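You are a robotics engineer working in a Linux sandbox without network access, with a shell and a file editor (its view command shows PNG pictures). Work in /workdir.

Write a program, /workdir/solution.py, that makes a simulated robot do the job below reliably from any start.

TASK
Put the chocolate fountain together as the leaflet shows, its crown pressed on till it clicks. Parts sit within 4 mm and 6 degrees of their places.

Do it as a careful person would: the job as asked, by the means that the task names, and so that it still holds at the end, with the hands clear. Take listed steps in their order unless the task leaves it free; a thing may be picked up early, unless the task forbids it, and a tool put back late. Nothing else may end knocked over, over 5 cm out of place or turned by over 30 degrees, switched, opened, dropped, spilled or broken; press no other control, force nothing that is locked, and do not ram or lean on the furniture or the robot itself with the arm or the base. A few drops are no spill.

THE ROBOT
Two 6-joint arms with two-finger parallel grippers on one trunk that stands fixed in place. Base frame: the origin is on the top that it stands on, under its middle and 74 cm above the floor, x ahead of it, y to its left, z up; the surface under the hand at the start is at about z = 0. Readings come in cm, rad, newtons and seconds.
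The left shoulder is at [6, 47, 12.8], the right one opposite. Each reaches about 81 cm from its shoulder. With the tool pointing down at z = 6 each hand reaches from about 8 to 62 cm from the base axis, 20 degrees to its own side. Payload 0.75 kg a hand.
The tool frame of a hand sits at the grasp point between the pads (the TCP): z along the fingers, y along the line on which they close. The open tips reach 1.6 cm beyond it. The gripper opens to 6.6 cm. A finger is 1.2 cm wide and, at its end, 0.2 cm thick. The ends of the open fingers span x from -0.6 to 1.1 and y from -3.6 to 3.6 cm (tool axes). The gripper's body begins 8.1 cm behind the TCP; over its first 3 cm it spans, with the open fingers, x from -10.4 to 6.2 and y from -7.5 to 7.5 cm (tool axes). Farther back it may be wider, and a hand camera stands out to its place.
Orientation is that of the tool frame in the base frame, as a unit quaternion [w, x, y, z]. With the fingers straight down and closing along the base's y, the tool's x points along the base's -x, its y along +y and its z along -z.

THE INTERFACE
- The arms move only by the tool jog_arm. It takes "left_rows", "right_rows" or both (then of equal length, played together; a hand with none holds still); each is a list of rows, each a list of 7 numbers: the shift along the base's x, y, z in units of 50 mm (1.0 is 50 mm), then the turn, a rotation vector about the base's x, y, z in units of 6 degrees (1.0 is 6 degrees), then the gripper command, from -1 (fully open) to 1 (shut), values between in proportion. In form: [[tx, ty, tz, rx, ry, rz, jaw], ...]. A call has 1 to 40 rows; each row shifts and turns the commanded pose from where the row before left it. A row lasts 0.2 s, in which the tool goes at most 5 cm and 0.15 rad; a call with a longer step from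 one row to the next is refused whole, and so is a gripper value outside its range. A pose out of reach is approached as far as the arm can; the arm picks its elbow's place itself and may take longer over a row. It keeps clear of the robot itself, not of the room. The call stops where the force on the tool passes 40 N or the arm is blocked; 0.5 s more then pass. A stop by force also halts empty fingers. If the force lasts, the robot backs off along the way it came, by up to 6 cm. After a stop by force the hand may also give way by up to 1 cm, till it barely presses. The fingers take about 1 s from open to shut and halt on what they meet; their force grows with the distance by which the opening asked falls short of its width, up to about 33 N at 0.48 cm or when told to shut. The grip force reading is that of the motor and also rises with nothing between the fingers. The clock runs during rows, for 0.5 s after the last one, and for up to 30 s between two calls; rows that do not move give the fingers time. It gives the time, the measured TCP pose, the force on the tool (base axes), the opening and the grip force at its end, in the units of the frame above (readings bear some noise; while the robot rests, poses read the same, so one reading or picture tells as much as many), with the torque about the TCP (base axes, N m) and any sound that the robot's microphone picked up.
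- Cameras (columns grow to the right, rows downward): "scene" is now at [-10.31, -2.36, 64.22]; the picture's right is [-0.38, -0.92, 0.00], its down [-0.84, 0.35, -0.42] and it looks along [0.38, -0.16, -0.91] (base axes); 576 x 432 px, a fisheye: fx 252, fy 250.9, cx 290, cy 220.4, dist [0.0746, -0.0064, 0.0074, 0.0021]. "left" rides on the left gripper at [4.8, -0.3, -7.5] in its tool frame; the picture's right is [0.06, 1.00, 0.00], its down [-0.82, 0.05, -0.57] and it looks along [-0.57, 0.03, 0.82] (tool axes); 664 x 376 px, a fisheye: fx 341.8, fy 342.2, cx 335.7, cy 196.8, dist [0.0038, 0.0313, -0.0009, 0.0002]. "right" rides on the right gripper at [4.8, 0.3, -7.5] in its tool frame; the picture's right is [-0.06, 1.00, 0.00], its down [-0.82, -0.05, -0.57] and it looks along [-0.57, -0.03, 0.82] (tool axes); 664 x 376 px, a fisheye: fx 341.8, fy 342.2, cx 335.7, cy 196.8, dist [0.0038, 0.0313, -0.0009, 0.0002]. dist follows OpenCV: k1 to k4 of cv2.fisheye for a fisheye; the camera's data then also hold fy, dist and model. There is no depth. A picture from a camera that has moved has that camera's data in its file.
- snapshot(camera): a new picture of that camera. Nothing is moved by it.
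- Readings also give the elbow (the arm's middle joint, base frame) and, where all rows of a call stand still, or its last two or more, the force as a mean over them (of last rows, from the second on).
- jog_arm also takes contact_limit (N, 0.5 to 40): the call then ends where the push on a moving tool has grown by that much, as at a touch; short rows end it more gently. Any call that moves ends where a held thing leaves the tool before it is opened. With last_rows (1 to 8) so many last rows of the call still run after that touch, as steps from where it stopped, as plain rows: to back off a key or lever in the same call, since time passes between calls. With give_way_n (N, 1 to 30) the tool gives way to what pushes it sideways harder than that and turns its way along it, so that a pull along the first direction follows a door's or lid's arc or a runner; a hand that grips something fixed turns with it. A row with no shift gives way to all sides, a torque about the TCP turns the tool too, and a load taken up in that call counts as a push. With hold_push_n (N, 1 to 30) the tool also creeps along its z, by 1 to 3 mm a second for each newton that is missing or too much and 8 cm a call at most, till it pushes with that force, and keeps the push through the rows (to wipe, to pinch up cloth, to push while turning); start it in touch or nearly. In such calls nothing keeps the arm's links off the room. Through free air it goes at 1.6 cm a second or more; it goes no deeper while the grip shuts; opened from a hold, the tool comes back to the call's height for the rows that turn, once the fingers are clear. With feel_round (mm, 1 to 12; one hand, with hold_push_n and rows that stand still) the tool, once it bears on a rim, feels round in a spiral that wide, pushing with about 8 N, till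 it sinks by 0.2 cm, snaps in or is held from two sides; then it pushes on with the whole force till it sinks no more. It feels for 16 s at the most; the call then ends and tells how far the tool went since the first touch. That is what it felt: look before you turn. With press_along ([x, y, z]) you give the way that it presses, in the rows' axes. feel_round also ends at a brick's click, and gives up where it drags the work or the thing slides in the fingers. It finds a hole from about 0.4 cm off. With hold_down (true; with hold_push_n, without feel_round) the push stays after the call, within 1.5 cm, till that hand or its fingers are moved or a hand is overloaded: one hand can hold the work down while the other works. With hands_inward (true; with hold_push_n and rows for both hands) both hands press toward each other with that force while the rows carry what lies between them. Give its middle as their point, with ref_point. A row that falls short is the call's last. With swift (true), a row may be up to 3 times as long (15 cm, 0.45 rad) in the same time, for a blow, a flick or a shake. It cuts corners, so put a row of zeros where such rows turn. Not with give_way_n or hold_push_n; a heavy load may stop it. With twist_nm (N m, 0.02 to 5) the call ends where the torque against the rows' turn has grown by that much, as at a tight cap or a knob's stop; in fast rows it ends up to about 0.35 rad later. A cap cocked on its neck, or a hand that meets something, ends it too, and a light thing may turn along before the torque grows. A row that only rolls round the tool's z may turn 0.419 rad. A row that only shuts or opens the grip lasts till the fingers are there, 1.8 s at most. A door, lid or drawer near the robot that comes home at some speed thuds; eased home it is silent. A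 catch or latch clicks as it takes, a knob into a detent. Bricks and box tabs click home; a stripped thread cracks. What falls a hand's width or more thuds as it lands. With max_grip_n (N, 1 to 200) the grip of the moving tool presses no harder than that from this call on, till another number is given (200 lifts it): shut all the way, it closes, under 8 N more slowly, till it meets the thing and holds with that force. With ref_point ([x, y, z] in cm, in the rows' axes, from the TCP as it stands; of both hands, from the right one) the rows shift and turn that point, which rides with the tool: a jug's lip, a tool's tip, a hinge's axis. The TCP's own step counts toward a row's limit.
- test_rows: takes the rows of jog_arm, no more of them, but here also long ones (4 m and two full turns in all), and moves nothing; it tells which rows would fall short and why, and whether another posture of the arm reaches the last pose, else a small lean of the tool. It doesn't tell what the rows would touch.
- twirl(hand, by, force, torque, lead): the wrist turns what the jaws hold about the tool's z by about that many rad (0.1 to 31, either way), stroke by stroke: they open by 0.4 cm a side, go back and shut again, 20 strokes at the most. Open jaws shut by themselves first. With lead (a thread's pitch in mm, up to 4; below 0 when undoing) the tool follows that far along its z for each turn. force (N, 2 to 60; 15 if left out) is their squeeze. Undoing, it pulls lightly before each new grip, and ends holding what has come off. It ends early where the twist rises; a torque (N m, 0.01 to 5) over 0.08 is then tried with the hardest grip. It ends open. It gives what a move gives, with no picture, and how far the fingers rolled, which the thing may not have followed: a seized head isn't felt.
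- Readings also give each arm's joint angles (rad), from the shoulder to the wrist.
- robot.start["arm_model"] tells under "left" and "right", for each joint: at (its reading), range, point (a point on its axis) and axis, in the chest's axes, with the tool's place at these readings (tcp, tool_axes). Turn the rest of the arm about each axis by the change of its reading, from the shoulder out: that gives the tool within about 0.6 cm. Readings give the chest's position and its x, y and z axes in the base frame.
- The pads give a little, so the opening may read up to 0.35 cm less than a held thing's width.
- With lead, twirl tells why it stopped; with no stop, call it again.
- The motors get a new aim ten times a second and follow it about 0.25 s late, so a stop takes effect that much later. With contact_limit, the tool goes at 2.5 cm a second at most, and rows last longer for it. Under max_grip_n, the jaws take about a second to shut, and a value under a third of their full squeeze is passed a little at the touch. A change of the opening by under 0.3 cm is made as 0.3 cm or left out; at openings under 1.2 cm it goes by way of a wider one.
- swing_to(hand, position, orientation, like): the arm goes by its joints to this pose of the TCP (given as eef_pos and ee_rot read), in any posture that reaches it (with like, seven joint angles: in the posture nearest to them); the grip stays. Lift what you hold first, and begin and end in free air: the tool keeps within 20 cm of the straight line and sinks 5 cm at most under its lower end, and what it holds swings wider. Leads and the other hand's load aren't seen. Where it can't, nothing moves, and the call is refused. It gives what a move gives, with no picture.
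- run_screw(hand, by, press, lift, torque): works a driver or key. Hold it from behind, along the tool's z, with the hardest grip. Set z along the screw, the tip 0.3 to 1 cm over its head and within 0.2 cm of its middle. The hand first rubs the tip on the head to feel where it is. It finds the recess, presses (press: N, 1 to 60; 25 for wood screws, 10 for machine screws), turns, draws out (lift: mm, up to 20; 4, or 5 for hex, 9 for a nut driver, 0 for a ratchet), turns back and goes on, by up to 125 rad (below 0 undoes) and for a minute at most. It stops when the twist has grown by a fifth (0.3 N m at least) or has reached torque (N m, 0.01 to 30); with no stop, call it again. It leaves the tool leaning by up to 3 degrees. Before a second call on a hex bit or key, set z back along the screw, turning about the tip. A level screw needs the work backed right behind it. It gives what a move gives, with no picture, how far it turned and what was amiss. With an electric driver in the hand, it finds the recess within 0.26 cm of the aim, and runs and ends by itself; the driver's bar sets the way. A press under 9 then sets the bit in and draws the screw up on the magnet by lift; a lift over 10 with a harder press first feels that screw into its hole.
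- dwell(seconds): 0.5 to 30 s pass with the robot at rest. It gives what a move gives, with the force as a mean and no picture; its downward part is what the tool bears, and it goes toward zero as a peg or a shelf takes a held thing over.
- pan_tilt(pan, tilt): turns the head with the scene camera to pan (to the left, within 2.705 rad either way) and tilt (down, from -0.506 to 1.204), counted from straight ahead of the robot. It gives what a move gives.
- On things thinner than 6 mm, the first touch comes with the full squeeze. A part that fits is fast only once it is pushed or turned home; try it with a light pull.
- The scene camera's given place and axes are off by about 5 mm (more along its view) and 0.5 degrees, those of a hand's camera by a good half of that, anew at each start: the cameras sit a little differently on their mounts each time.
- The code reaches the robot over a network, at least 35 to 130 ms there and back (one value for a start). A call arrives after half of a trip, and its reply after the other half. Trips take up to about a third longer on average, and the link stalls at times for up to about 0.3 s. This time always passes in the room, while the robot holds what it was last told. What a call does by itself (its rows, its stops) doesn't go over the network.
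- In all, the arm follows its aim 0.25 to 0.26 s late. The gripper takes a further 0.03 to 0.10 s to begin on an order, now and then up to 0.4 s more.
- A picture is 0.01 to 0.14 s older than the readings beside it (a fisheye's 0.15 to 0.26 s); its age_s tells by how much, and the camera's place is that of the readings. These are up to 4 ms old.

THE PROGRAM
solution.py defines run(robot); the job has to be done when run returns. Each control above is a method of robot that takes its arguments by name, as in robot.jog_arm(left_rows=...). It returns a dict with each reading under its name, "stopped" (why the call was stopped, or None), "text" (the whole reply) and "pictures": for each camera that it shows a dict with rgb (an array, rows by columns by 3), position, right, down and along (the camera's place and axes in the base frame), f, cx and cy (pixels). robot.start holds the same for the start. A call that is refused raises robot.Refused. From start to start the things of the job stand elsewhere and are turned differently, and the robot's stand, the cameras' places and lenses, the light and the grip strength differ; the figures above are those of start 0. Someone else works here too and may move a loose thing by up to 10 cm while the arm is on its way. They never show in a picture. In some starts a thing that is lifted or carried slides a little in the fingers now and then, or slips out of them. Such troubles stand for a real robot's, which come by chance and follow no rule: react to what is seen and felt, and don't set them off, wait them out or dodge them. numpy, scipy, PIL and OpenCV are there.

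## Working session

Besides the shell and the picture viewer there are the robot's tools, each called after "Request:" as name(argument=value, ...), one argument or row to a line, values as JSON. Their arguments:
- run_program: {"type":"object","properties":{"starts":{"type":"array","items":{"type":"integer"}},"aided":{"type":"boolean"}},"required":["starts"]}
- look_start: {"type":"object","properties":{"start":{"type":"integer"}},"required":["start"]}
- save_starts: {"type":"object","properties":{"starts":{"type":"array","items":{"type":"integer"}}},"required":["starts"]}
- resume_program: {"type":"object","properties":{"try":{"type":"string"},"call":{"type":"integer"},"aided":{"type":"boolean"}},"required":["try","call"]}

Start 0 reads:
t: 0.0
left_eef_pos: [29.99, 47.12, 31.59]
left_ee_rot: [-0.008, 0.0, 1.0, 0.0]
left_contact_force: [-0.4, -0.6, 0.1]
left_torque: [-0.01, 0.01, -0.03]
left_opening: 6.61
left_finger_force: 0.2
left_joint angles: [-0.005, -0.342, 0.0, 1.625, 0.0, 1.874, -0.007]
left_elbow: [1.5, 47.01, 43.1]
right_eef_pos: [28.64, -30.61, 31.92]
right_ee_rot: [-0.006, 0.0, 1.0, -0.006]
right_contact_force: [0.3, 0.9, -0.6]
right_torque: [0.02, -0.02, 0.0]
right_opening: 6.61
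right_finger_force: 0.1
right_joint angles: [0.628, -0.211, 0.0, 1.496, -0.002, 1.876, 0.627]
right_elbow: [5.61, -47.3, 43.4]
chest position: [0.01, -0.01, 12.8]
chest axes: [[1.0, 0.0004, 0.0], [-0.0004, 1.0, 0.0], [0.0, 0.0, 1.0]]
head pan, tilt: [-0.391, 1.143]
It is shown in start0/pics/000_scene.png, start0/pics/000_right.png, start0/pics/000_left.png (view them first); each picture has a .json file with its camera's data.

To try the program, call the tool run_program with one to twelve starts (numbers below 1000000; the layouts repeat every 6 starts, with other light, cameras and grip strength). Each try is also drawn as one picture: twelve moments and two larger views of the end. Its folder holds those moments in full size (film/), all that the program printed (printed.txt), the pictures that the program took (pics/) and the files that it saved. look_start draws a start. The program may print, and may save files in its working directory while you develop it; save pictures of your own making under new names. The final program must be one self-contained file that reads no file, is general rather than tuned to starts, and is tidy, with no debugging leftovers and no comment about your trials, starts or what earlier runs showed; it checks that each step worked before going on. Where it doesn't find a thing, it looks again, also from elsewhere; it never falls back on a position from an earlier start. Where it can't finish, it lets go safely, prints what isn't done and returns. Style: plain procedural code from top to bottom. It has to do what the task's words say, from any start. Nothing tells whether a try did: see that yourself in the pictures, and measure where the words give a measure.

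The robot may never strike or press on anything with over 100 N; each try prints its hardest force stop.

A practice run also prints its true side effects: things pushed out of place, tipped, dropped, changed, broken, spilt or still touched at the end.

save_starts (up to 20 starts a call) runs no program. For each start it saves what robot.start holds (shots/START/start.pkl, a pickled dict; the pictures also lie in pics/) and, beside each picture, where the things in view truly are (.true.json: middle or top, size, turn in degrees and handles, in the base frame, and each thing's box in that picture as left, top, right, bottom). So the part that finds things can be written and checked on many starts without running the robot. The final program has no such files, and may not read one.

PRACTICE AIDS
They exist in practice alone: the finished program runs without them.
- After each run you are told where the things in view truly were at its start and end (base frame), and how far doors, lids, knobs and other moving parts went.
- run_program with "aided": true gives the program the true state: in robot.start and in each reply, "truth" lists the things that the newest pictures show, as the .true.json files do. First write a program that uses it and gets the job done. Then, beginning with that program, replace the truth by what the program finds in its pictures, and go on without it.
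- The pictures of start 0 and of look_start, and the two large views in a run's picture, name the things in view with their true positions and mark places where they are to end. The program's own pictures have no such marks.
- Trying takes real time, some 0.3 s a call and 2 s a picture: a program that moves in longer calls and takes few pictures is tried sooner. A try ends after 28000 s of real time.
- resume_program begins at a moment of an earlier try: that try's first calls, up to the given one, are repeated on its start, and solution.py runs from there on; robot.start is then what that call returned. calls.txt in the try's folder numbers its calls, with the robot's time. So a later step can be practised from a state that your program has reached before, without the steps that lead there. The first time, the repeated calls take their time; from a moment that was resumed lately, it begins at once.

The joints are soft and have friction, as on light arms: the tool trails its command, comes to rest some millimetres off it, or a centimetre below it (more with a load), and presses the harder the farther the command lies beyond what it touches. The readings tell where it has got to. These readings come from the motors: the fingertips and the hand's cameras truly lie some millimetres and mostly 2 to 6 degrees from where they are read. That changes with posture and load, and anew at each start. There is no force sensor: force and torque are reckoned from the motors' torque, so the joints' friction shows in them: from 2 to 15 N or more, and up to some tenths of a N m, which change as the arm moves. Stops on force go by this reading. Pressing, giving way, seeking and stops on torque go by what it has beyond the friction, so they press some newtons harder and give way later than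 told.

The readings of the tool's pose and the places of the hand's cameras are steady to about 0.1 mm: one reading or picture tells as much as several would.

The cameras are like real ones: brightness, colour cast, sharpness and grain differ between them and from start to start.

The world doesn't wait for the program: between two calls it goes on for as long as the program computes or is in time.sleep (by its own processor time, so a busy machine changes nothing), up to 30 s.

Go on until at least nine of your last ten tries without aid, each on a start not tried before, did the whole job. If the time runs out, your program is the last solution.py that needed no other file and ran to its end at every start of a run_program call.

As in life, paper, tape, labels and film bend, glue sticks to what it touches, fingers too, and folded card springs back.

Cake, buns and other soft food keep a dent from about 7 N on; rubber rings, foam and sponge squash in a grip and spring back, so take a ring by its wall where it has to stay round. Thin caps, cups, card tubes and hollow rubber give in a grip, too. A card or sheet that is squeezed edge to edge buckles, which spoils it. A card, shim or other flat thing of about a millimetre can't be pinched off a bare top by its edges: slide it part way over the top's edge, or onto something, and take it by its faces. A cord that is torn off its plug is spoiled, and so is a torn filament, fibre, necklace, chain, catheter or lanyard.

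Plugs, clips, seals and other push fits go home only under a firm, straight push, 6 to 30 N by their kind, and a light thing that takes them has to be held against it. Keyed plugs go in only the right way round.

```bash
cd /workdir; ls -laR . | head -50; cat start0/pics/*.json; nproc; free -g; python3 -c "import cv2, scipy, numpy; print(cv2.__version__, scipy.__version__, numpy.__version__)"
```

```text
.:
total 16
drwxr-xr-x  4 agent agent 4096 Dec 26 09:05 .
drwxr-xr-x 22 root  root  4096 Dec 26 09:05 ..
drwxr-xr-x  2 agent agent 4096 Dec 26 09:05 pics
drwxr-xr-x  3 agent agent 4096 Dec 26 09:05 start0

./pics:
total 8
drwxr-xr-x 2 agent agent 4096 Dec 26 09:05 .
drwxr-xr-x 4 agent agent 4096 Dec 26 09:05 ..

./start0:
total 12
drwxr-xr-x 3 agent agent 4096 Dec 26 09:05 .
drwxr-xr-x 4 agent agent 4096 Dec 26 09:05 ..
drwxr-xr-x 2 agent agent 4096 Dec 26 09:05 pics

./start0/pics:
total 1108
drwxr-xr-x 2 agent agent   4096 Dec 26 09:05 .
drwxr-xr-x 3 agent agent   4096 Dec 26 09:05 ..
-rw-r--r-- 1 agent agent    269 Jan  1  1970 000_left.json
-rw-r--r-- 1 agent agent 374327 Jan  1  1970 000_left.png
-rw-r--r-- 1 agent agent    272 Jan  1  1970 000_right.json
-rw-r--r-- 1 agent agent 332084 Jan  1  1970 000_right.png
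-rw-r--r-- 1 agent agent    270 Jan  1  1970 000_scene.json
-rw-r--r-- 1 agent agent 399497 Jan  1  1970 000_scene.png
{"position": [25.33, 46.81, 39.16], "right": [-0.0587, 0.9983, 0.0002], "down": [0.8264, 0.0485, 0.561], "along": [0.5601, 0.033, -0.8278], "f": 341.8, "cx": 335.7, "cy": 196.8, "fy": 342.2, "dist": [0.0038, 0.0313, -0.0009, 0.0002], "model": "fisheye", "age_s": 0.174}{"position": [23.98, -30.2, 39.52], "right": [0.0599, 0.9981, -0.0134], "down": [0.8246, -0.042, 0.5642], "along": [0.5625, -0.0448, -0.8256], "f": 341.8, "cx": 335.7, "cy": 196.8, "fy": 342.2, "dist": [0.0038, 0.0313, -0.0009, 0.0002], "model": "fisheye", "age_s": 0.194}{"position": [-10.31, -2.36, 64.22], "right": [-0.3814, -0.9244, 0.0], "down": [-0.841, 0.347, -0.4152], "along": [0.3838, -0.1584, -0.9097], "f": 252.0, "cx": 290.0, "cy": 220.4, "fy": 250.9, "dist": [0.0746, -0.0064, 0.0074, 0.0021], "model": "fisheye", "age_s": 0.23}2
               total        used        free      shared  buff/cache   available
Mem:               3           0           3           0           0           3
Swap:              0           0           0
4.12.0 1.16.1 2.3.5
```

View /workdir/start0/pics/000_scene.png

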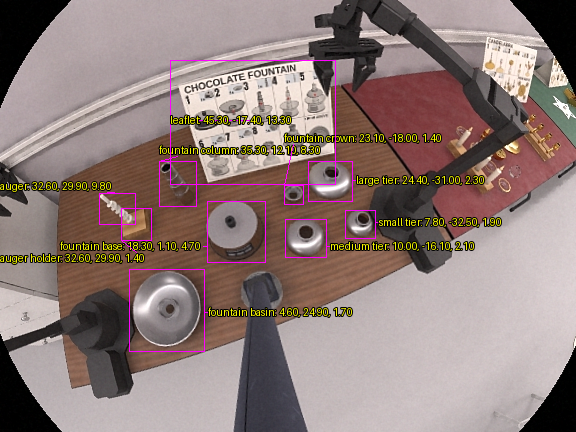

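View /workdir/start0/pics/000_right.png

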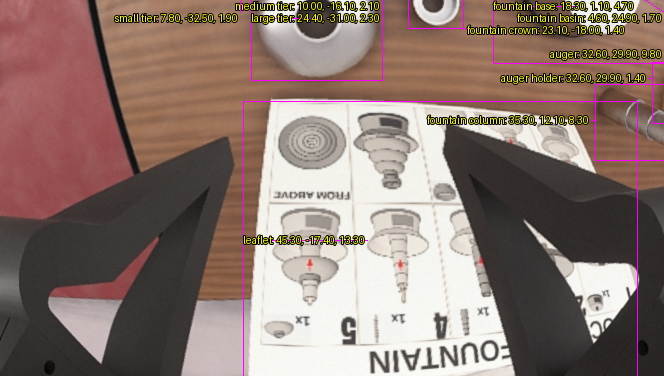

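View /workdir/start0/pics/000_left.png

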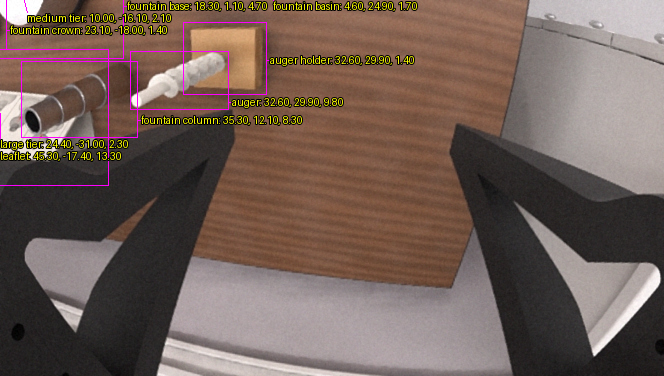

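Request:
save_starts(
  starts=[0,1,2,3,4,5,6,7,8,9,10,11,12,13,14,15,16,17,18,19],
)

```text
shots/0: start.pkl, pics/000_scene.true.json, pics/000_right.true.json, pics/000_left.true.json
shots/1: start.pkl, pics/000_scene.true.json, pics/000_right.true.json, pics/000_left.true.json
shots/2: start.pkl, pics/000_scene.true.json, pics/000_right.true.json, pics/000_left.true.json
shots/3: start.pkl, pics/000_scene.true.json, pics/000_right.true.json, pics/000_left.true.json
shots/4: start.pkl, pics/000_scene.true.json, pics/000_right.true.json, pics/000_left.true.json
shots/5: start.pkl, pics/000_scene.true.json, pics/000_right.true.json, pics/000_left.true.json
shots/6: start.pkl, pics/000_scene.true.json, pics/000_right.true.json, pics/000_left.true.json
shots/7: start.pkl, pics/000_scene.true.json, pics/000_right.true.json, pics/000_left.true.json
shots/8: start.pkl, pics/000_scene.true.json, pics/000_right.true.json, pics/000_left.true.json
shots/9: start.pkl, pics/000_scene.true.json, pics/000_right.true.json, pics/000_left.true.json
shots/10: start.pkl, pics/000_scene.true.json, pics/000_right.true.json, pics/000_left.true.json
shots/11: start.pkl, pics/000_scene.true.json, pics/000_right.true.json, pics/000_left.true.json
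shots/12: start.pkl, pics/000_scene.true.json, pics/000_right.true.json, pics/000_left.true.json
shots/13: start.pkl, pics/000_scene.true.json, pics/000_right.true.json, pics/000_left.true.json
shots/14: start.pkl, pics/000_scene.true.json, pics/000_right.true.json, pics/000_left.true.json
shots/15: start.pkl, pics/000_scene.true.json, pics/000_right.true.json, pics/000_left.true.json
shots/16: start.pkl, pics/000_scene.true.json, pics/000_right.true.json, pics/000_left.true.json
shots/17: start.pkl, pics/000_scene.true.json, pics/000_right.true.json, pics/000_left.true.json
shots/18: start.pkl, pics/000_scene.true.json, pics/000_right.true.json, pics/000_left.true.json
shots/19: start.pkl, pics/000_scene.true.json, pics/000_right.true.json, pics/000_left.true.json
```

Request:
look_start(
  start=1,
)

```text
t: 0.0
left_eef_pos: [39.66, 46.81, 29.25]
left_ee_rot: [-0.009, 0.0, 1.0, 0.001]
left_contact_force: [-0.2, -0.1, 0.1]
left_torque: [0.0, 0.02, 0.02]
left_opening: 6.59
left_finger_force: 0.0
left_joint angles: [0.005, -0.042, 0.0, 1.403, -0.002, 1.799, 0.005]
left_elbow: [10.68, 46.99, 43.0]
right_eef_pos: [35.62, -41.88, 29.98]
right_ee_rot: [-0.009, 0.0, 1.0, -0.002]
right_contact_force: [0.6, -0.1, -0.8]
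right_torque: [-0.01, -0.01, -0.05]
right_opening: 6.59
right_finger_force: 0.0
right_joint angles: [0.171, -0.157, 0.0, 1.506, 0.0, 1.812, 0.171]
right_elbow: [7.21, -46.79, 43.41]
chest position: [-0.0, -0.02, 12.81]
chest axes: [[1.0, 0.0, 0.0], [0.0, 1.0, 0.0], [0.0, 0.0, 1.0]]
head pan, tilt: [-0.175, 1.201]
pictures: runs/002_start1/pics/000_scene.png, runs/002_start1/pics/000_right.png, runs/002_start1/pics/000_left.png
```

```bash
cd /workdir; cat shots/0/pics/000_scene.true.json; echo; python3 -c "
import pickle
d=pickle.load(open('shots/0/start.pkl','rb'))
for k,v in d.items():
    if k=='pictures':
        for c,p in v.items(): print(c,{a:(b if a!='rgb' else b.shape) for a,b in p.items()})
    else: print(k,repr(v))
"
```

```text
{"time_s": 0.0, "things": [{"name": "fountain base", "centre": [18.3, 1.1, 4.7], "size": [15.8, 15.8, 9.4], "yaw": -94.0, "tilt": 0, "foot_top_z": [0.0, 9.4], "box": [207, 201, 265, 262]}, {"name": "fountain basin", "centre": [4.6, 24.9, 1.7], "size": [19.3, 19.3, 3.4], "yaw": -102.0, "tilt": 0, "foot_top_z": [0.0, 3.4], "box": [129, 269, 204, 351]}, {"name": "fountain column", "centre": [35.3, 12.1, 8.3], "size": [4.7, 4.7, 16.6], "yaw": -75.0, "tilt": 0, "foot_top_z": [0.0, 16.6], "box": [159, 161, 196, 206]}, {"name": "auger", "centre": [32.6, 29.9, 9.8], "size": [2.4, 2.4, 18.4], "yaw": -91.0, "tilt": 0, "foot_top_z": [0.6, 19.0], "box": [99, 193, 135, 224]}, {"name": "large tier", "centre": [24.4, -31.0, 2.3], "size": [14.0, 14.0, 4.6], "yaw": -91.0, "tilt": 0, "foot_top_z": [0.0, 4.6], "box": [308, 161, 352, 201]}, {"name": "medium tier", "centre": [10.0, -16.1, 2.1], "size": [11.2, 11.2, 4.2], "yaw": -85.0, "tilt": 0, "foot_top_z": [0.0, 4.2], "box": [285, 219, 326, 257]}, {"name": "small tier", "centre": [7.8, -32.5, 1.9], "size":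 [8.6, 8.6, 3.8], "yaw": -119.0, "tilt": 0, "foot_top_z": [0.0, 3.8], "box": [345, 210, 375, 238]}, {"name": "fountain crown", "centre": [23.1, -18.0, 1.4], "size": [5.2, 5.2, 2.7], "yaw": -88.0, "tilt": 0, "foot_top_z": [0.0, 2.7], "box": [284, 185, 303, 204]}, {"name": "leaflet", "centre": [45.3, -17.4, 13.3], "size": [42.0, 19.3, 26.5], "yaw": -96.0, "tilt": 0, "foot_top_z": [0.0, 26.5], "box": [170, 60, 335, 184]}, {"name": "auger holder", "centre": [32.6, 29.9, 1.4], "size": [8.0, 7.0, 2.8], "yaw": -92.0, "tilt": 0, "foot_top_z": [0.0, 2.8], "box": [121, 208, 151, 240]}]}
stopped None
text 't: 0.0\nleft_eef_pos: [29.99, 47.12, 31.59]\nleft_ee_rot: [-0.008, 0.0, 1.0, 0.0]\nleft_contact_force: [-0.4, -0.6, 0.1]\nleft_torque: [-0.01, 0.01, -0.03]\nleft_opening: 6.61\nleft_finger_force: 0.2\nleft_joint angles: [-0.005, -0.342, 0.0, 1.625, 0.0, 1.874, -0.007]\nleft_elbow: [1.5, 47.01, 43.1]\nright_eef_pos: [28.64, -30.61, 31.92]\nright_ee_rot: [-0.006, 0.0, 1.0, -0.006]\nright_contact_force: [0.3, 0.9, -0.6]\nright_torque: [0.02, -0.02, 0.0]\nright_opening: 6.61\nright_finger_force: 0.1\nright_joint angles: [0.628, -0.211, 0.0, 1.496, -0.002, 1.876, 0.627]\nright_elbow: [5.61, -47.3, 43.4]\nchest position: [0.01, -0.01, 12.8]\nchest axes: [[1.0, 0.0004, 0.0], [-0.0004, 1.0, 0.0], [0.0, 0.0, 1.0]]\nhead pan, tilt: [-0.391, 1.143]'
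t 0.0
left_eef_pos [29.99, 47.12, 31.59]
left_ee_rot [-0.008, 0.0, 1.0, 0.0]
left_contact_force [-0.4, -0.6, 0.1]
left_torque [-0.01, 0.01, -0.03]
left_opening 6.61
left_finger_force 0.2
left_joint angles [-0.005, -0.342, 0.0, 1.625, 0.0, 1.874, -0.007]
left_elbow [1.5, 47.01, 43.1]
right_eef_pos [28.64, -30.61, 31.92]
right_ee_rot [-0.006, 0.0, 1.0, -0.006]
right_contact_force [0.3, 0.9, -0.6]
right_torque [0.02, -0.02, 0.0]
right_opening 6.61
right_finger_force 0.1
right_joint angles [0.628, -0.211, 0.0, 1.496, -0.002, 1.876, 0.627]
right_elbow [5.61, -47.3, 43.4]
chest position [0.01, -0.01, 12.8]
chest axes [[1.0, 0.0004, 0.0], [-0.0004, 1.0, 0.0], [0.0, 0.0, 1.0]]
head pan, tilt [-0.391, 1.143]
scene {'position': array([-10.31,  -2.36,  64.22]), 'right': array([-0.3814, -0.9244,  0.    ]), 'down': array([-0.841 ,  0.347 , -0.4152]), 'along': array([ 0.3838, -0.1584, -0.9097]), 'f': 252.0, 'cx': 290.0, 'cy': 220.4, 'fy': 250.9, 'dist': array([ 0.0746, -0.0064,  0.0074,  0.0021]), 'model': 'fisheye', 'age_s': 0.23, 'rgb': (432, 576, 3)}
right {'position': array([ 23.98, -30.2 ,  39.52]), 'right': array([ 0.0599,  0.9981, -0.0134]), 'down': array([ 0.8246, -0.042 ,  0.5642]), 'along': array([ 0.5625, -0.0448, -0.8256]), 'f': 341.8, 'cx': 335.7, 'cy': 196.8, 'fy': 342.2, 'dist': array([ 0.0038,  0.0313, -0.0009,  0.0002]), 'model': 'fisheye', 'age_s': 0.194, 'rgb': (376, 664, 3)}
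left {'position': array([25.33, 46.81, 39.16]), 'right': array([-5.870e-02,  9.983e-01,  2.000e-04]), 'down': array([0.8264, 0.0485, 0.561 ]), 'along': array([ 0.5601,  0.033 , -0.8278]), 'f': 341.8, 'cx': 335.7, 'cy': 196.8, 'fy': 342.2, 'dist': array([ 0.0038,  0.0313, -0.0009,  0.0002]), 'model': 'fisheye', 'age_s': 0.174, 'rgb': (376, 664, 3)}
arm_model {'left': {'at': [-0.00524, -0.34139, 0.0, 1.62508, 0.00035, 1.87483, -0.00611], 'range': [[-3.05433, 3.05433], [-1.81514, 1.22173], [0.0, 0.0], [0.03491, 3.10669], [-3.05433, 3.05433], [-1.8326, 2.19911], [-3.05433, 3.05433]], 'point': [[6.0, 47.0, -4.8], [6.0, 47.0, 0.0], [6.0, 47.0, 0.0], [1.57, 46.98, 30.27], [20.75, 47.08, 35.93], [30.34, 47.13, 38.76], [30.16, 47.12, 28.29]], 'axis': [[0.0, 0.0, -1.0], [-0.0053, 1.0, 0.0], [0.0, 0.0, 0.0], [-0.0053, 1.0, 0.0], [-0.959, -0.0051, -0.2832], [-0.0052, 1.0, -0.0004], [0.0169, 0.0005, 0.9999]], 'slides': [False, False, False, False, False, False, False], 'tcp': [30.01, 47.12, 18.79], 'tool_axes': [[-0.9999, 0.0002, 0.0161], [0.0001, 1.0, -0.0005], [-0.0161, -0.0005, -0.9999]]}, 'right': {'at': [0.62797, -0.21188, 0.0, 1.49557, -0.00192, 1.87623, 0.62622], 'range': [[-3.05433, 3.05433], [-1.81514, 1.22173], [0.0, 0.0], [0.03491, 3.10669], [-3.05433, 3.05433], [-1.8326, 2.19911], [-3.05433, 3.05433]], 'point': [[6.0, -47.0, -4.8], [6.0, -47.0, 0.0], [6.0, -47.0, 0.0], [5.61, -47.29, 30.58], [21.13, -36.02, 36.25], [28.89, -30.38, 39.08], [28.75, -30.51, 28.61]], 'axis': [[0.0, 0.0, 1.0], [-0.5875, 0.8092, 0.0], [0.0, 0.0, 0.0], [-0.5875, 0.8092, 0.0], [0.7761, 0.5635, 0.2831], [-0.5871, 0.8095, -0.0019], [-0.0138, -0.0123, -0.9998]], 'slides': [False, False, False, False, False, False, False], 'tcp': [28.62, -30.63, 19.11], 'tool_axes': [[-0.9999, -0.0003, 0.013], [-0.0005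, 0.9999, -0.0123], [-0.013, -0.0123, -0.9998]]}}
```

```bash
cd /workdir; python3 -c "
from PIL import Image
W=Image.new('RGB',(576*3,432*2))
for i in range(6):
    W.paste(Image.open(f'shots/{i}/pics/000_scene.png'),((i%3)*576,(i//3)*432))
W.save('/tmp/m.png')
"
```

```text
(no output)
```

View /tmp/m.png

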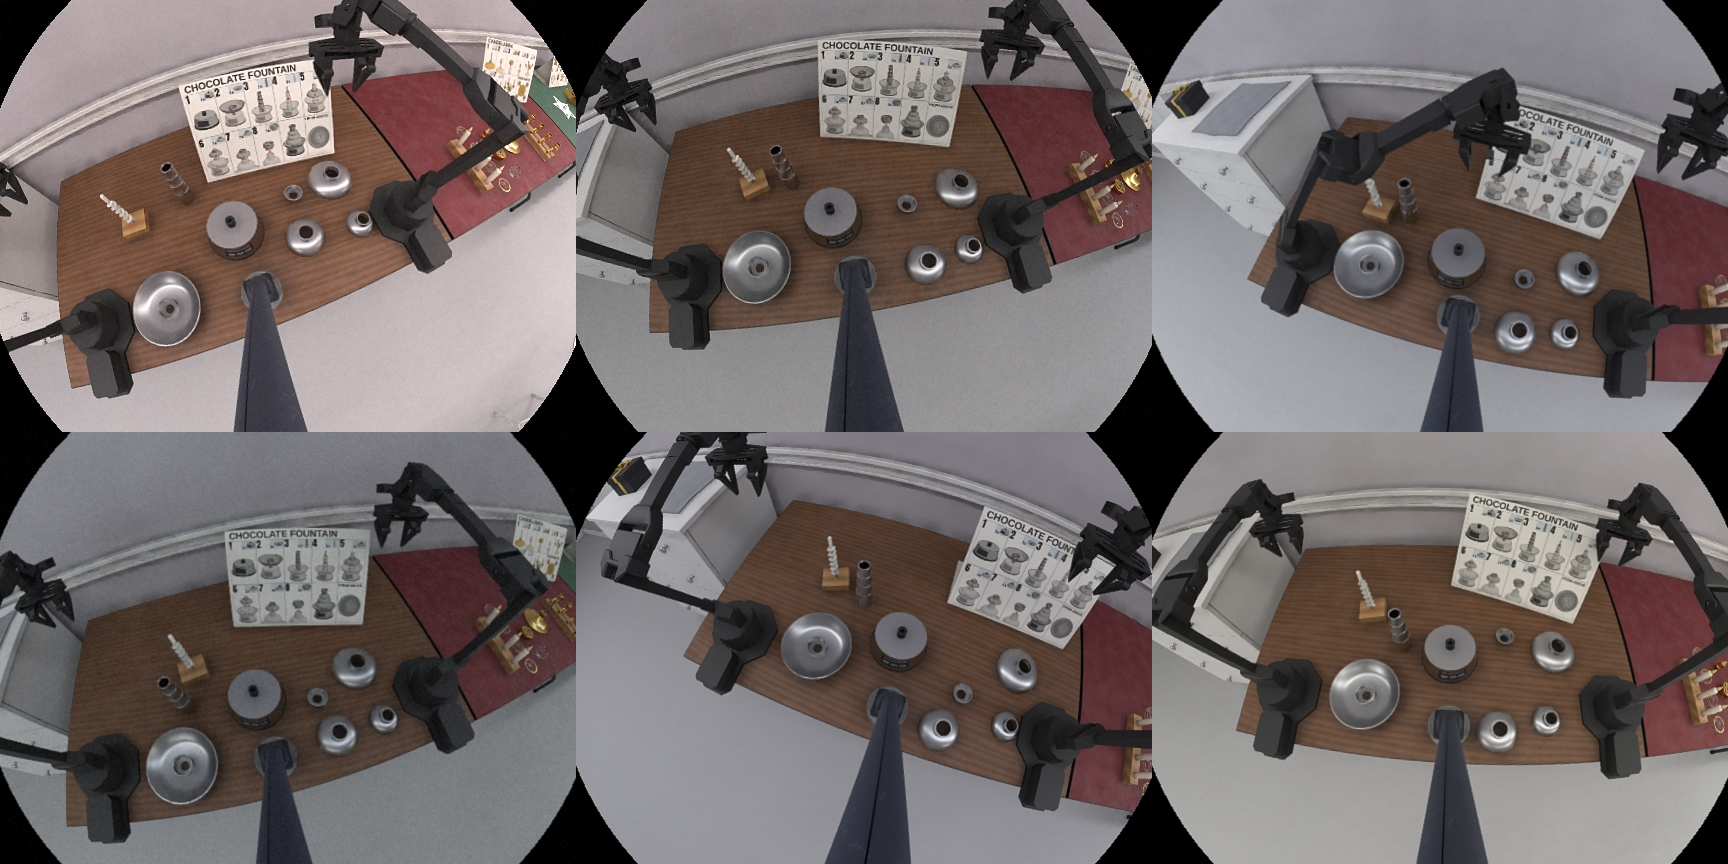

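```bash
cd /workdir; python3 -c "
import json,pickle
for i in range(20):
    t=json.load(open(f'shots/{i}/pics/000_scene.true.json'))
    d=pickle.load(open(f'shots/{i}/start.pkl','rb'))
    print(i,d['left_eef_pos'],d['right_eef_pos'],d['head pan, tilt'],d['pictures']['scene']['position'], d['chest position'])
    if i<8:
      for o in t['things']: print('   ',o['name'],o['centre'],o['size'],o['yaw'],o['foot_top_z'], {k:v for k,v in o.items() if k not in ('name','centre','size','yaw','foot_top_z','box','tilt')})
"
python3 -c "
from PIL import Image
im=Image.open('shots/1/pics/000_scene.png').crop((230,25,400,155)); im=im.resize((im.width*8,im.height*8),Image.LANCZOS); im.save('/tmp/m.png')
"
```

```text
0 [29.99, 47.12, 31.59] [28.64, -30.61, 31.92] [-0.391, 1.143] [-10.31  -2.36  64.22] [0.01, -0.01, 12.8]
    fountain base [18.3, 1.1, 4.7] [15.8, 15.8, 9.4] -94.0 [0.0, 9.4] {}
    fountain basin [4.6, 24.9, 1.7] [19.3, 19.3, 3.4] -102.0 [0.0, 3.4] {}
    fountain column [35.3, 12.1, 8.3] [4.7, 4.7, 16.6] -75.0 [0.0, 16.6] {}
    auger [32.6, 29.9, 9.8] [2.4, 2.4, 18.4] -91.0 [0.6, 19.0] {}
    large tier [24.4, -31.0, 2.3] [14.0, 14.0, 4.6] -91.0 [0.0, 4.6] {}
    medium tier [10.0, -16.1, 2.1] [11.2, 11.2, 4.2] -85.0 [0.0, 4.2] {}
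    small tier [7.8, -32.5, 1.9] [8.6, 8.6, 3.8] -119.0 [0.0, 3.8] {}
    fountain crown [23.1, -18.0, 1.4] [5.2, 5.2, 2.7] -88.0 [0.0, 2.7] {}
    leaflet [45.3, -17.4, 13.3] [42.0, 19.3, 26.5] -96.0 [0.0, 26.5] {}
    auger holder [32.6, 29.9, 1.4] [8.0, 7.0, 2.8] -92.0 [0.0, 2.8] {}
1 [39.66, 46.81, 29.25] [35.62, -41.88, 29.98] [-0.175, 1.201] [-10.37  -1.    63.89] [-0.0, -0.02, 12.81]
    fountain base [16.6, 3.5, 4.7] [15.8, 15.8, 9.4] -78.0 [0.0, 9.4] {}
    fountain basin [6.6, 25.0, 1.7] [19.3, 19.3, 3.4] -89.0 [0.0, 3.4] {}
    fountain column [30.8, 14.2, 8.3] [4.7, 4.7, 16.6] -115.0 [0.0, 16.6] {}
    auger [32.2, 25.7, 9.8] [2.4, 2.4, 18.4] -73.0 [0.6, 19.0] {}
    large tier [20.6, -33.8, 2.3] [14.0, 14.0, 4.6] -75.0 [0.0, 4.6] {}
    medium tier [0.4, -18.4, 2.1] [11.2, 11.2, 4.2] -94.0 [0.0, 4.2] {}
    small tier [1.9, -31.4, 1.9] [8.6, 8.6, 3.8] -95.0 [0.0, 3.8] {}
    fountain crown [17.1, -17.0, 1.4] [5.2, 5.2, 2.7] -57.0 [0.0, 2.7] {}
    leaflet [50.5, -18.6, 13.3] [42.0, 19.3, 26.5] -105.0 [0.0, 26.5] {}
    auger holder [32.2, 25.7, 1.4] [8.0, 7.0, 2.8] -73.0 [0.0, 2.8] {}
2 [28.82, 1.13, 23.63] [28.78, -35.99, 36.93] [0.25, 1.049] [-9.38  1.68 64.83] [-0.03, -0.01, 12.82]
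    fountain base [14.9, 3.6, 4.7] [15.8, 15.8, 9.4] -94.0 [0.0, 9.4] {}
    fountain basin [7.4, 26.1, 1.7] [19.3, 19.3, 3.4] -74.0 [0.0, 3.4] {}
    fountain column [25.2, 20.0, 8.3] [4.7, 4.7, 16.6] -78.0 [0.0, 16.6] {}
    auger [25.0, 29.9, 9.8] [2.4, 2.4, 18.4] -94.0 [0.6, 19.0] {}
    large tier [19.0, -31.3, 2.3] [14.0, 14.0, 4.6] -92.0 [0.0, 4.6] {}
    medium tier [-0.4, -15.1, 2.1] [11.2, 11.2, 4.2] -84.0 [0.0, 4.2] {}
    small tier [1.3, -28.4, 1.9] [8.6, 8.6, 3.8] -108.0 [0.0, 3.8] {}
    fountain crown [13.3, -14.9, 1.4] [5.2, 5.2, 2.7] -110.0 [0.0, 2.7] {}
    leaflet [44.0, -19.6, 13.3] [42.0, 19.3, 26.5] -97.0 [0.0, 26.5] {}
    auger holder [25.0, 29.9, 1.4] [8.0, 7.0, 2.8] -94.0 [0.0, 2.8] {}
3 [39.59, 47.04, 26.78] [39.51, -43.7, 27.4] [-0.272, 1.018] [-9.22 -1.89 65.05] [0.01, 0.01, 12.79]
    fountain base [16.2, 1.2, 4.7] [15.8, 15.8, 9.4] -104.0 [0.0, 9.4] {}
    fountain basin [3.6, 23.4, 1.7] [19.3, 19.3, 3.4] -95.0 [0.0, 3.4] {}
    fountain column [19.7, 20.5, 8.3] [4.7, 4.7, 16.6] -56.0 [0.0, 16.6] {}
    auger [30.4, 17.7, 9.8] [2.4, 2.4, 18.4] -80.0 [0.6, 19.0] {}
    large tier [18.8, -28.3, 2.3] [14.0, 14.0, 4.6] -93.0 [0.0, 4.6] {}
    medium tier [1.7, -16.5, 2.1] [11.2, 11.2, 4.2] -99.0 [0.0, 4.2] {}
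    small tier [1.9, -30.2, 1.9] [8.6, 8.6, 3.8] -82.0 [0.0, 3.8] {}
    fountain crown [12.4, -14.5, 1.4] [5.2, 5.2, 2.7] -90.0 [0.0, 2.7] {}
    leaflet [47.6, -19.3, 13.3] [42.0, 19.3, 26.5] -105.0 [0.0, 26.5] {}
    auger holder [30.4, 17.7, 1.4] [8.0, 7.0, 2.8] -80.0 [0.0, 2.8] {}
4 [30.0, 46.96, 32.37] [29.94, -29.33, 33.72] [0.356, 1.201] [-10.64   2.    63.89] [-0.01, 0.01, 12.8]
    fountain base [17.9, 2.8, 4.7] [15.8, 15.8, 9.4] -83.0 [0.0, 9.4] {}
    fountain basin [9.1, 23.3, 1.7] [19.3, 19.3, 3.4] -92.0 [0.0, 3.4] {}
    fountain column [28.1, 16.6, 8.3] [4.7, 4.7, 16.6] -94.0 [0.0, 16.6] {}
    auger [31.9, 27.5, 9.8] [2.4, 2.4, 18.4] -68.0 [0.6, 19.0] {}
    large tier [22.9, -33.0, 2.3] [14.0, 14.0, 4.6] -117.0 [0.0, 4.6] {}
    medium tier [-0.5, -14.4, 2.1] [11.2, 11.2, 4.2] -90.0 [0.0, 4.2] {}
    small tier [5.7, -32.2, 1.9] [8.6, 8.6, 3.8] -56.0 [0.0, 3.8] {}
    fountain crown [10.0, -17.4, 1.4] [5.2, 5.2, 2.7] -71.0 [0.0, 2.7] {}
    leaflet [46.2, -28.4, 13.3] [42.0, 19.3, 26.5] -91.0 [0.0, 26.5] {}
    auger holder [31.9, 27.5, 1.4] [8.0, 7.0, 2.8] -68.0 [0.0, 2.8] {}
5 [39.53, 46.9, 23.2] [41.16, -41.6, 23.86] [0.066, 1.119] [-9.68  0.43 64.38] [-0.01, 0.01, 12.8]
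    fountain base [19.9, 0.7, 4.7] [15.8, 15.8, 9.4] -81.0 [0.0, 9.4] {}
    fountain basin [7.0, 22.5, 1.7] [19.3, 19.3, 3.4] -84.0 [0.0, 3.4] {}
    fountain column [23.0, 14.2, 8.3] [4.7, 4.7, 16.6] -85.0 [0.0, 16.6] {}
    auger [34.1, 25.4, 9.8] [2.4, 2.4, 18.4] -81.0 [0.6, 19.0] {}
    large tier [23.3, -30.1, 2.3] [14.0, 14.0, 4.6] -76.0 [0.0, 4.6] {}
    medium tier [-0.3, -12.5, 2.1] [11.2, 11.2, 4.2] -81.0 [0.0, 4.2] {}
    small tier [2.7, -26.0, 1.9] [8.6, 8.6, 3.8] -81.0 [0.0, 3.8] {}
    fountain crown [26.5, -14.9, 1.4] [5.2, 5.2, 2.7] -91.0 [0.0, 2.7] {}
    leaflet [49.5, -21.4, 13.3] [42.0, 19.3, 26.5] -107.0 [0.0, 26.5] {}
    auger holder [34.1, 25.4, 1.4] [8.0, 7.0, 2.8] -81.0 [0.0, 2.8] {}
6 [28.79, 0.86, 23.61] [34.65, -31.99, 29.43] [-0.035, 1.134] [-9.73 -0.22 64.14] [-0.01, 0.01, 12.79]
    fountain base [18.3, 1.1, 4.7] [15.8, 15.8, 9.4] -94.0 [0.0, 9.4] {}
    fountain basin [4.6, 24.9, 1.7] [19.3, 19.3, 3.4] -102.0 [0.0, 3.4] {}
    fountain column [35.3, 12.1, 8.3] [4.7, 4.7, 16.6] -75.0 [0.0, 16.6] {}
    auger [32.6, 29.9, 9.8] [2.4, 2.4, 18.4] -91.0 [0.6, 19.0] {}
    large tier [24.4, -31.0, 2.3] [14.0, 14.0, 4.6] -91.0 [0.0, 4.6] {}
    medium tier [10.0, -16.1, 2.1] [11.2, 11.2, 4.2] -85.0 [0.0, 4.2] {}
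    small tier [7.8, -32.5, 1.9] [8.6, 8.6, 3.8] -119.0 [0.0, 3.8] {}
    fountain crown [23.1, -18.0, 1.4] [5.2, 5.2, 2.7] -88.0 [0.0, 2.7] {}
    leaflet [45.3, -17.4, 13.3] [42.0, 19.3, 26.5] -96.0 [0.0, 26.5] {}
    auger holder [32.6, 29.9, 1.4] [8.0, 7.0, 2.8] -92.0 [0.0, 2.8] {}
7 [29.97, 46.88, 30.99] [30.06, -41.59, 31.59] [-0.257, 1.201] [-10.47  -1.46  63.89] [0.01, -0.01, 12.81]
    fountain base [16.6, 3.5, 4.7] [15.8, 15.8, 9.4] -78.0 [0.0, 9.4] {}
    fountain basin [6.6, 25.0, 1.7] [19.3, 19.3, 3.4] -89.0 [0.0, 3.4] {}
    fountain column [30.8, 14.2, 8.3] [4.7, 4.7, 16.6] -115.0 [0.0, 16.6] {}
    auger [32.2, 25.7, 9.8] [2.4, 2.4, 18.4] -73.0 [0.6, 19.0] {}
    large tier [20.6, -33.8, 2.3] [14.0, 14.0, 4.6] -75.0 [0.0, 4.6] {}
    medium tier [0.4, -18.4, 2.1] [11.2, 11.2, 4.2] -94.0 [0.0, 4.2] {}
    small tier [1.9, -31.4, 1.9] [8.6, 8.6, 3.8] -95.0 [0.0, 3.8] {}
    fountain crown [17.1, -17.0, 1.4] [5.2, 5.2, 2.7] -57.0 [0.0, 2.7] {}
    auger holder [32.2, 25.7, 1.4] [8.0, 7.0, 2.8] -73.0 [0.0, 2.8] {}
    leaflet [50.5, -18.6, 13.3] [42.0, 19.3, 26.5] -105.0 [0.0, 26.5] {}
8 [28.7, 2.64, 23.65] [31.59, -27.49, 31.74] [0.284, 1.093] [-9.74  1.83 64.54] [0.0, 0.01, 12.81]
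9 [39.56, 47.03, 27.0] [35.69, -41.77, 27.64] [0.052, 0.965] [-8.62  0.39 65.44] [-0.01, -0.0, 12.79]
10 [39.61, 46.98, 29.55] [29.67, -29.52, 30.16] [-0.002, 0.885] [-8.150e+00 -1.000e-02  6.604e+01] [0.0, 0.0, 12.8]
11 [28.81, 0.88, 23.59] [29.23, -34.02, 31.17] [0.332, 0.932] [-8.84  2.47 65.68] [0.01, -0.0, 12.81]
12 [29.99, 47.15, 31.43] [30.43, -28.86, 31.74] [0.353, 0.908] [-8.74  2.66 65.87] [-0.01, -0.0, 12.79]
13 [39.59, 46.85, 25.67] [39.59, -44.4, 26.37] [-0.426, 1.201] [-10.8   -2.36  63.89] [0.0, 0.02, 12.8]
14 [30.03, 47.11, 32.41] [30.05, -29.18, 33.19] [0.431, 0.962] [-9.28  3.1  65.45] [0.01, -0.01, 12.8]
15 [39.55, 47.04, 25.38] [40.01, -40.25, 26.02] [0.508, 1.121] [-10.48   3.07  64.36] [-0.01, -0.01, 12.78]
16 [28.74, 1.41, 23.61] [32.03, -41.16, 31.05] [-0.182, 1.201] [-10.37  -1.04  63.88] [0.01, -0.01, 12.8]
17 [30.03, 46.93, 32.15] [29.9, -33.23, 32.71] [0.051, 1.154] [-9.93  0.3  64.17] [0.0, 0.01, 12.8]
18 [39.6, 47.18, 27.64] [33.42, -43.02, 28.19] [-0.124, 1.201] [-10.32  -0.71  63.88] [-0.01, 0.0, 12.82]
19 [39.62, 46.82, 28.73] [32.65, -40.79, 29.46] [-0.311, 1.152] [-10.2   -1.86  64.17] [0.0, -0.0, 12.81]
```

View /tmp/m.png

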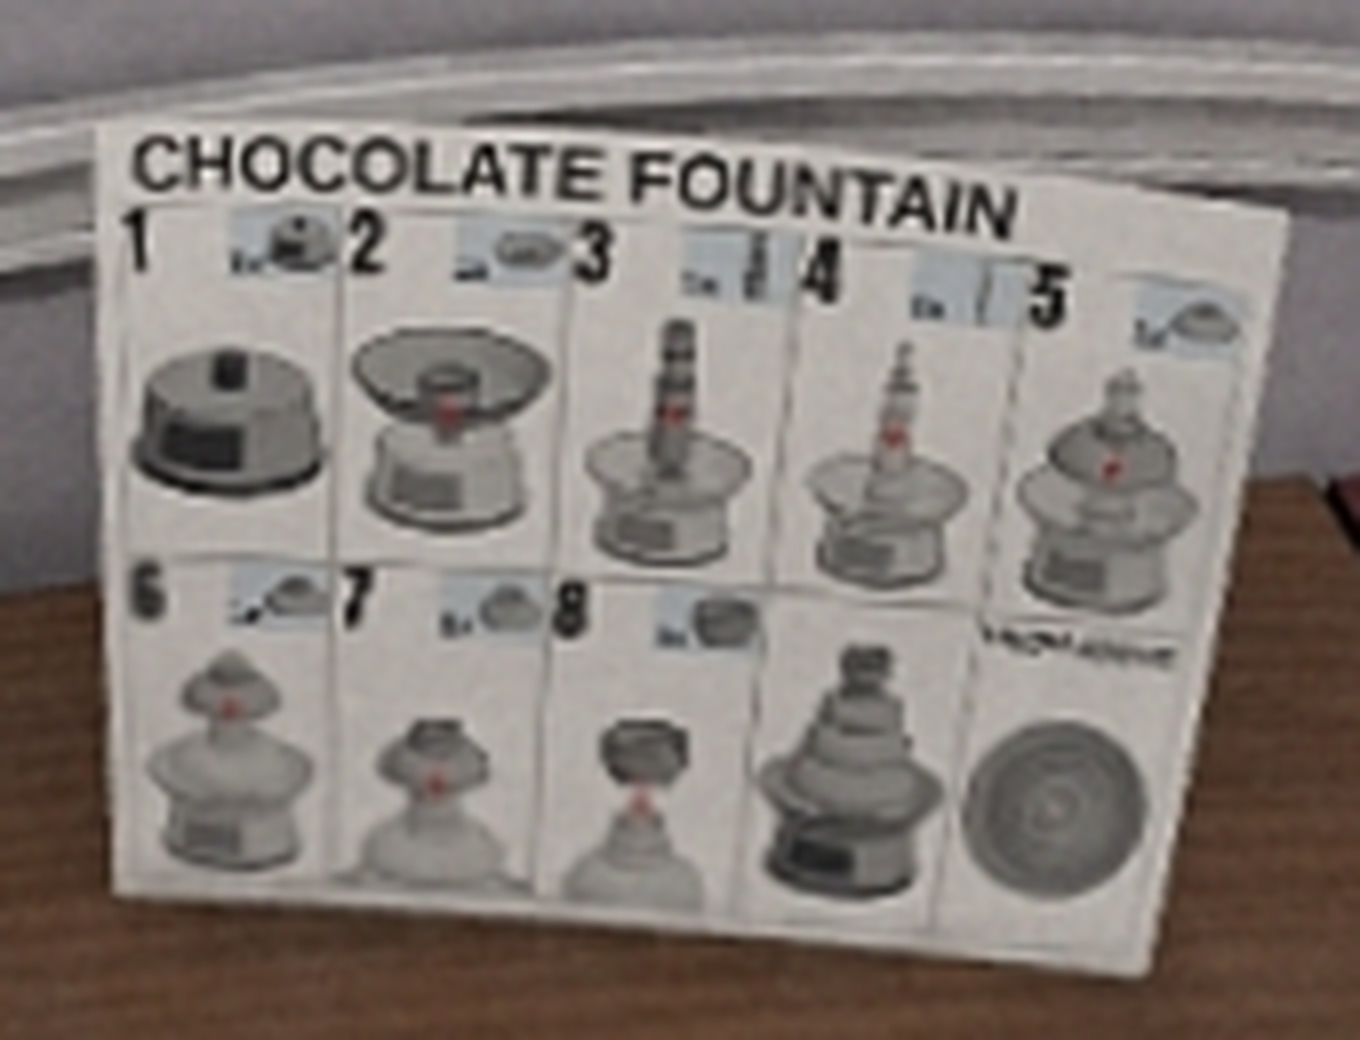

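```bash
cd /workdir; ls -R runs | head -30; python3 -c "
from PIL import Image
W=Image.new('RGB',(664*2,376*4))
for k,i in enumerate([1,2,3,4]):
    W.paste(Image.open(f'shots/{i}/pics/000_left.png'),(0,k*376))
    W.paste(Image.open(f'shots/{i}/pics/000_right.png'),(664,k*376))
W.save('/tmp/m.png')
"
```

```text
runs:
002_start1

runs/002_start1:
pics

runs/002_start1/pics:
000_left.json
000_left.png
000_right.json
000_right.png
000_scene.json
000_scene.png
```

View /workdir/runs/002_start1/pics/000_scene.png

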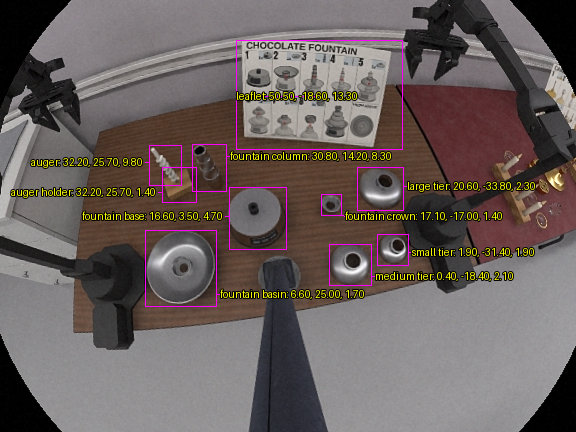

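View /tmp/m.png

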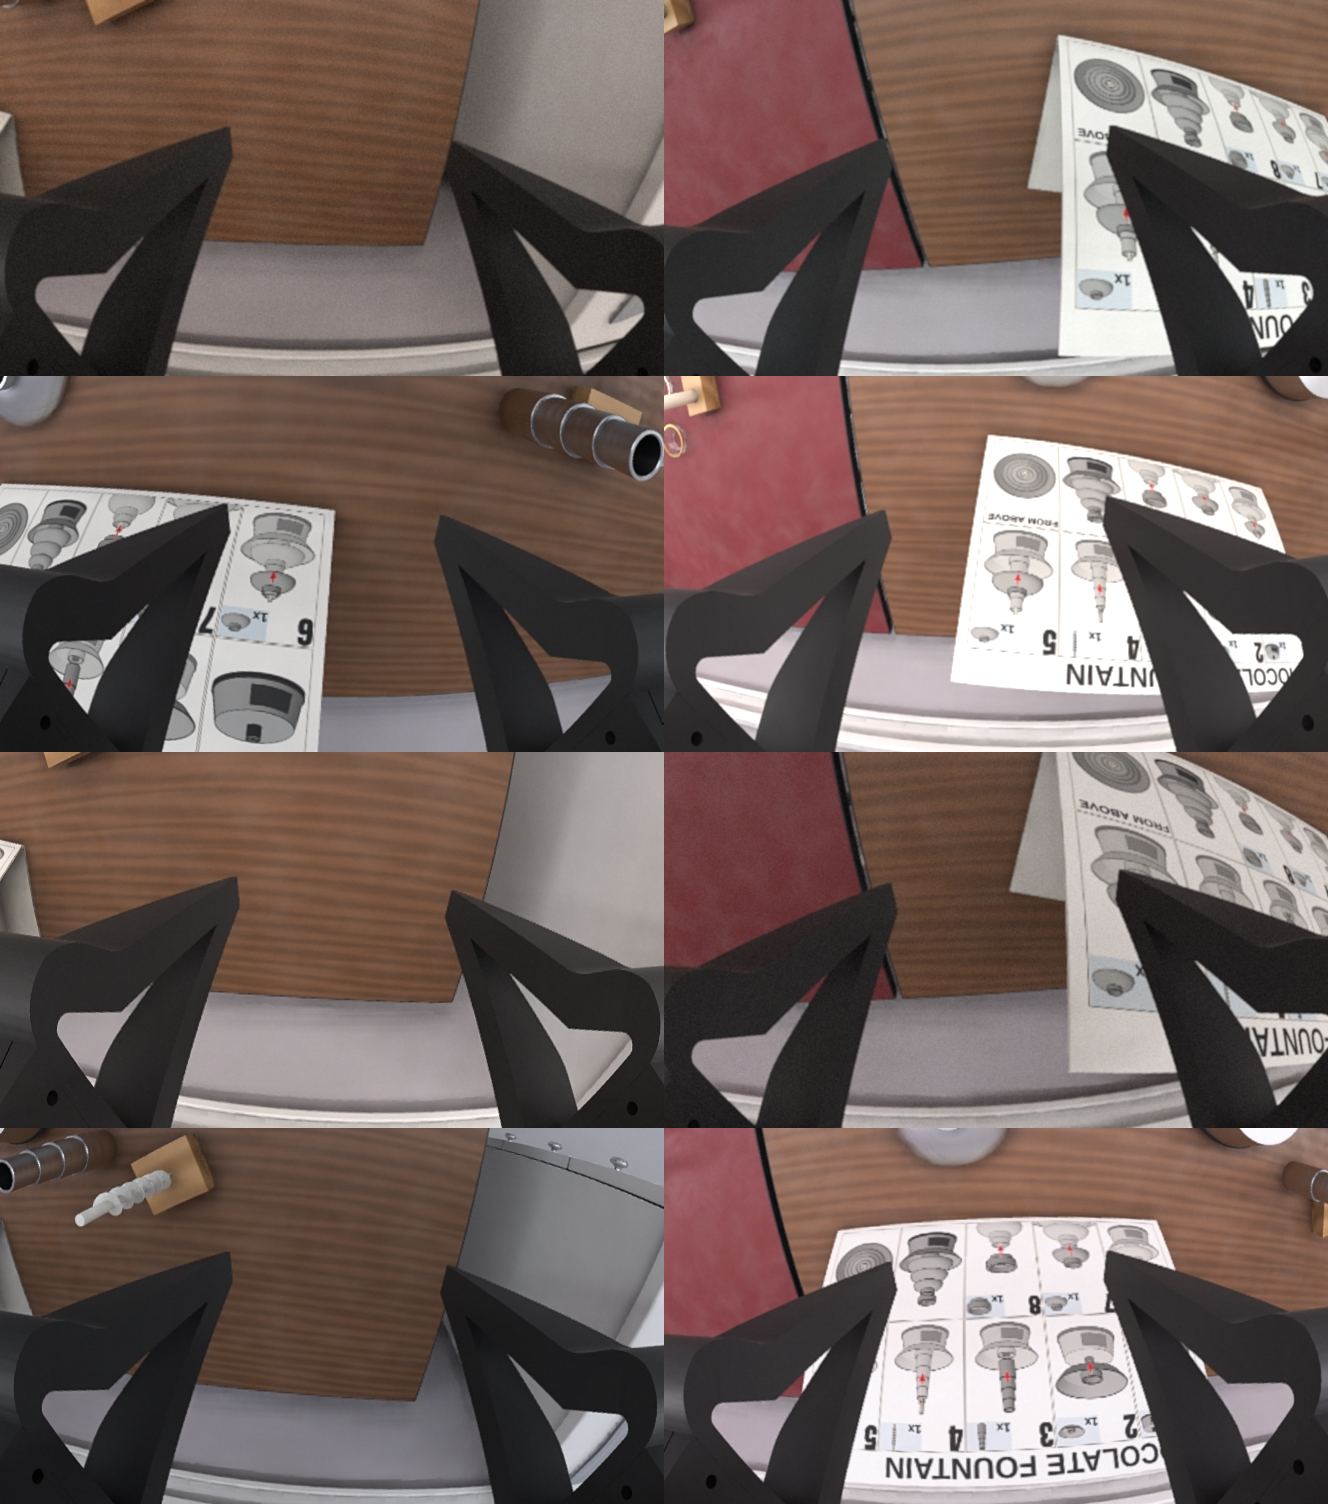

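```bash
mkdir -p /workdir/dev; cd /workdir/dev; cat > lib0.py <<'EOF'
import numpy as np, pickle, time
from scipy.spatial.transform import Rotation as Rot
np.set_printoptions(precision=3, suppress=True, linewidth=200)
SH={'left':np.array([6,47,12.8]),'right':np.array([6,-47,12.8])}
def q2R(q): return Rot.from_quat([q[1],q[2],q[3],q[0]]).as_matrix()
def R2q(R):
    q=Rot.from_matrix(R).as_quat(); return [float(q[3]),float(q[0]),float(q[1]),float(q[2])]
def rv(v): return Rot.from_rotvec(v).as_matrix()
def tool_R(az,tilt):
    """az: direction (deg) that the tool's -x points to; tilt: fingers lean toward az (+) or away (-)."""
    return rv([0,0,np.radians(az)])@rv([0,-np.radians(tilt),0])@np.diag([-1.,1,-1])
class G: pass
S=G(); LOG=[]
def init(robot):
    S.robot=robot; S.r=robot.start; S.jaw={'left':-1,'right':-1}
    S.cmd={h:pose(h) for h in SH}
def pose(h): return np.array(S.r[h+'_eef_pos']),q2R(S.r[h+'_ee_rot'])
def note(r,tag=''):
    if 'left_eef_pos' in r: S.r=r
    LOG.append((tag,{k:v for k,v in r.items()}))
    return r
def rows_to(p0,R0,p,R,jaw,v=3.0,w=0.12):
    d=np.array(p)-p0; a=Rot.from_matrix(R@R0.T).as_rotvec()
    n=int(max(1,np.ceil(np.linalg.norm(d)/v),np.ceil(np.linalg.norm(a)/w)))
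    return [[*map(float,d/n/5),*map(float,np.degrees(a)/n/6),float(jaw)] for _ in range(n)]
def show(h,tag=''):
    p,R=pose(h); c,Rc=S.cmd[h]
    print(f"{tag} t={S.r['t']:.1f} {h} p={p} p-cmd={p-c} rot-cmd={np.degrees(Rot.from_matrix(R@Rc.T).as_rotvec())} F={S.r[h+'_contact_force']} open={S.r[h+'_opening']} gf={S.r[h+'_finger_force']} q={S.r[h+'_joint angles']} stop={S.r['stopped']}")
def go(h,p,R=None,jaw=None,v=3.0,w=0.12,settle=1,**kw):
    if jaw is not None: S.jaw[h]=jaw
    p0,R0=S.cmd[h]
    if R is None: R=R0
    rows=rows_to(p0,R0,p,R,S.jaw[h],v,w)+[[0]*6+[S.jaw[h]]]*settle
    for i in range(0,len(rows),40):
        r=note(S.robot.jog_arm(**{h+'_rows':rows[i:i+40]},**kw),'go')
        if r['stopped']: break
    S.cmd[h]=(np.array(p,float),R)
    show(h,'go')
    if r['stopped']: S.cmd[h]=pose(h)
    return r
def swing(h,p,R,like=None):
    kw={} if like is None else {'like':[float(x) for x in like]}
    r=note(S.robot.swing_to(hand=h,position=[float(x) for x in p],orientation=R2q(R),**kw),'swing')
    S.cmd[h]=(np.array(p,float),R); show(h,'swing'); return r
def snap(c,tag=''):
    r=S.robot.snapshot(camera=c); 
    LOG.append(('snap '+tag,{**S.r,**r})); return r['pictures'][c]
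def save():
    pickle.dump(LOG,open('log.pkl','wb'))
EOF
cat > e1.py <<'EOF'
def run(robot):
    init(robot)
    try:
        for i in range(3):
            r=go('right',S.cmd['right'][0])
        print(r['text']); print(r.keys()); print(r['pictures'].keys())
        r=robot.snapshot(camera='right'); print(r['text']); print(r.keys())
        # leaflet
        go('right',[24,-17,27],tool_R(0,25)); snap('right')
        go('right',[28,-8,22],tool_R(0,30)); snap('right')
        go('right',[28,-24,22],tool_R(0,30)); snap('right')
        go('right',[22,-25,20],tool_R(0,0)); snap('right')
        go('right',[20,-31,12],tool_R(0,0)); snap('right')
        go('right',[20,-18,10],tool_R(0,0)); snap('right')
        go('right',[20,-18,25],tool_R(0,0))
        go('left',[25,35,28],tool_R(-60,0)); snap('left')
        go('left',[8,27,20],tool_R(-90,0)); snap('left')
        go('left',[5,30,12],tool_R(-90,0)); snap('left')
        go('left',[8,27,25],tool_R(-90,0))
        go('left',[14,10,20],tool_R(-70,10)); snap('left')
        snap('scene')
    finally: save()
EOF
cat > mk.sh <<'EOF'
#!/bin/bash
cd /workdir/dev; cat "$@" > /workdir/solution.py
EOF
chmod +x mk.sh; ./mk.sh lib0.py e1.py
```

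```text
(no output)
```

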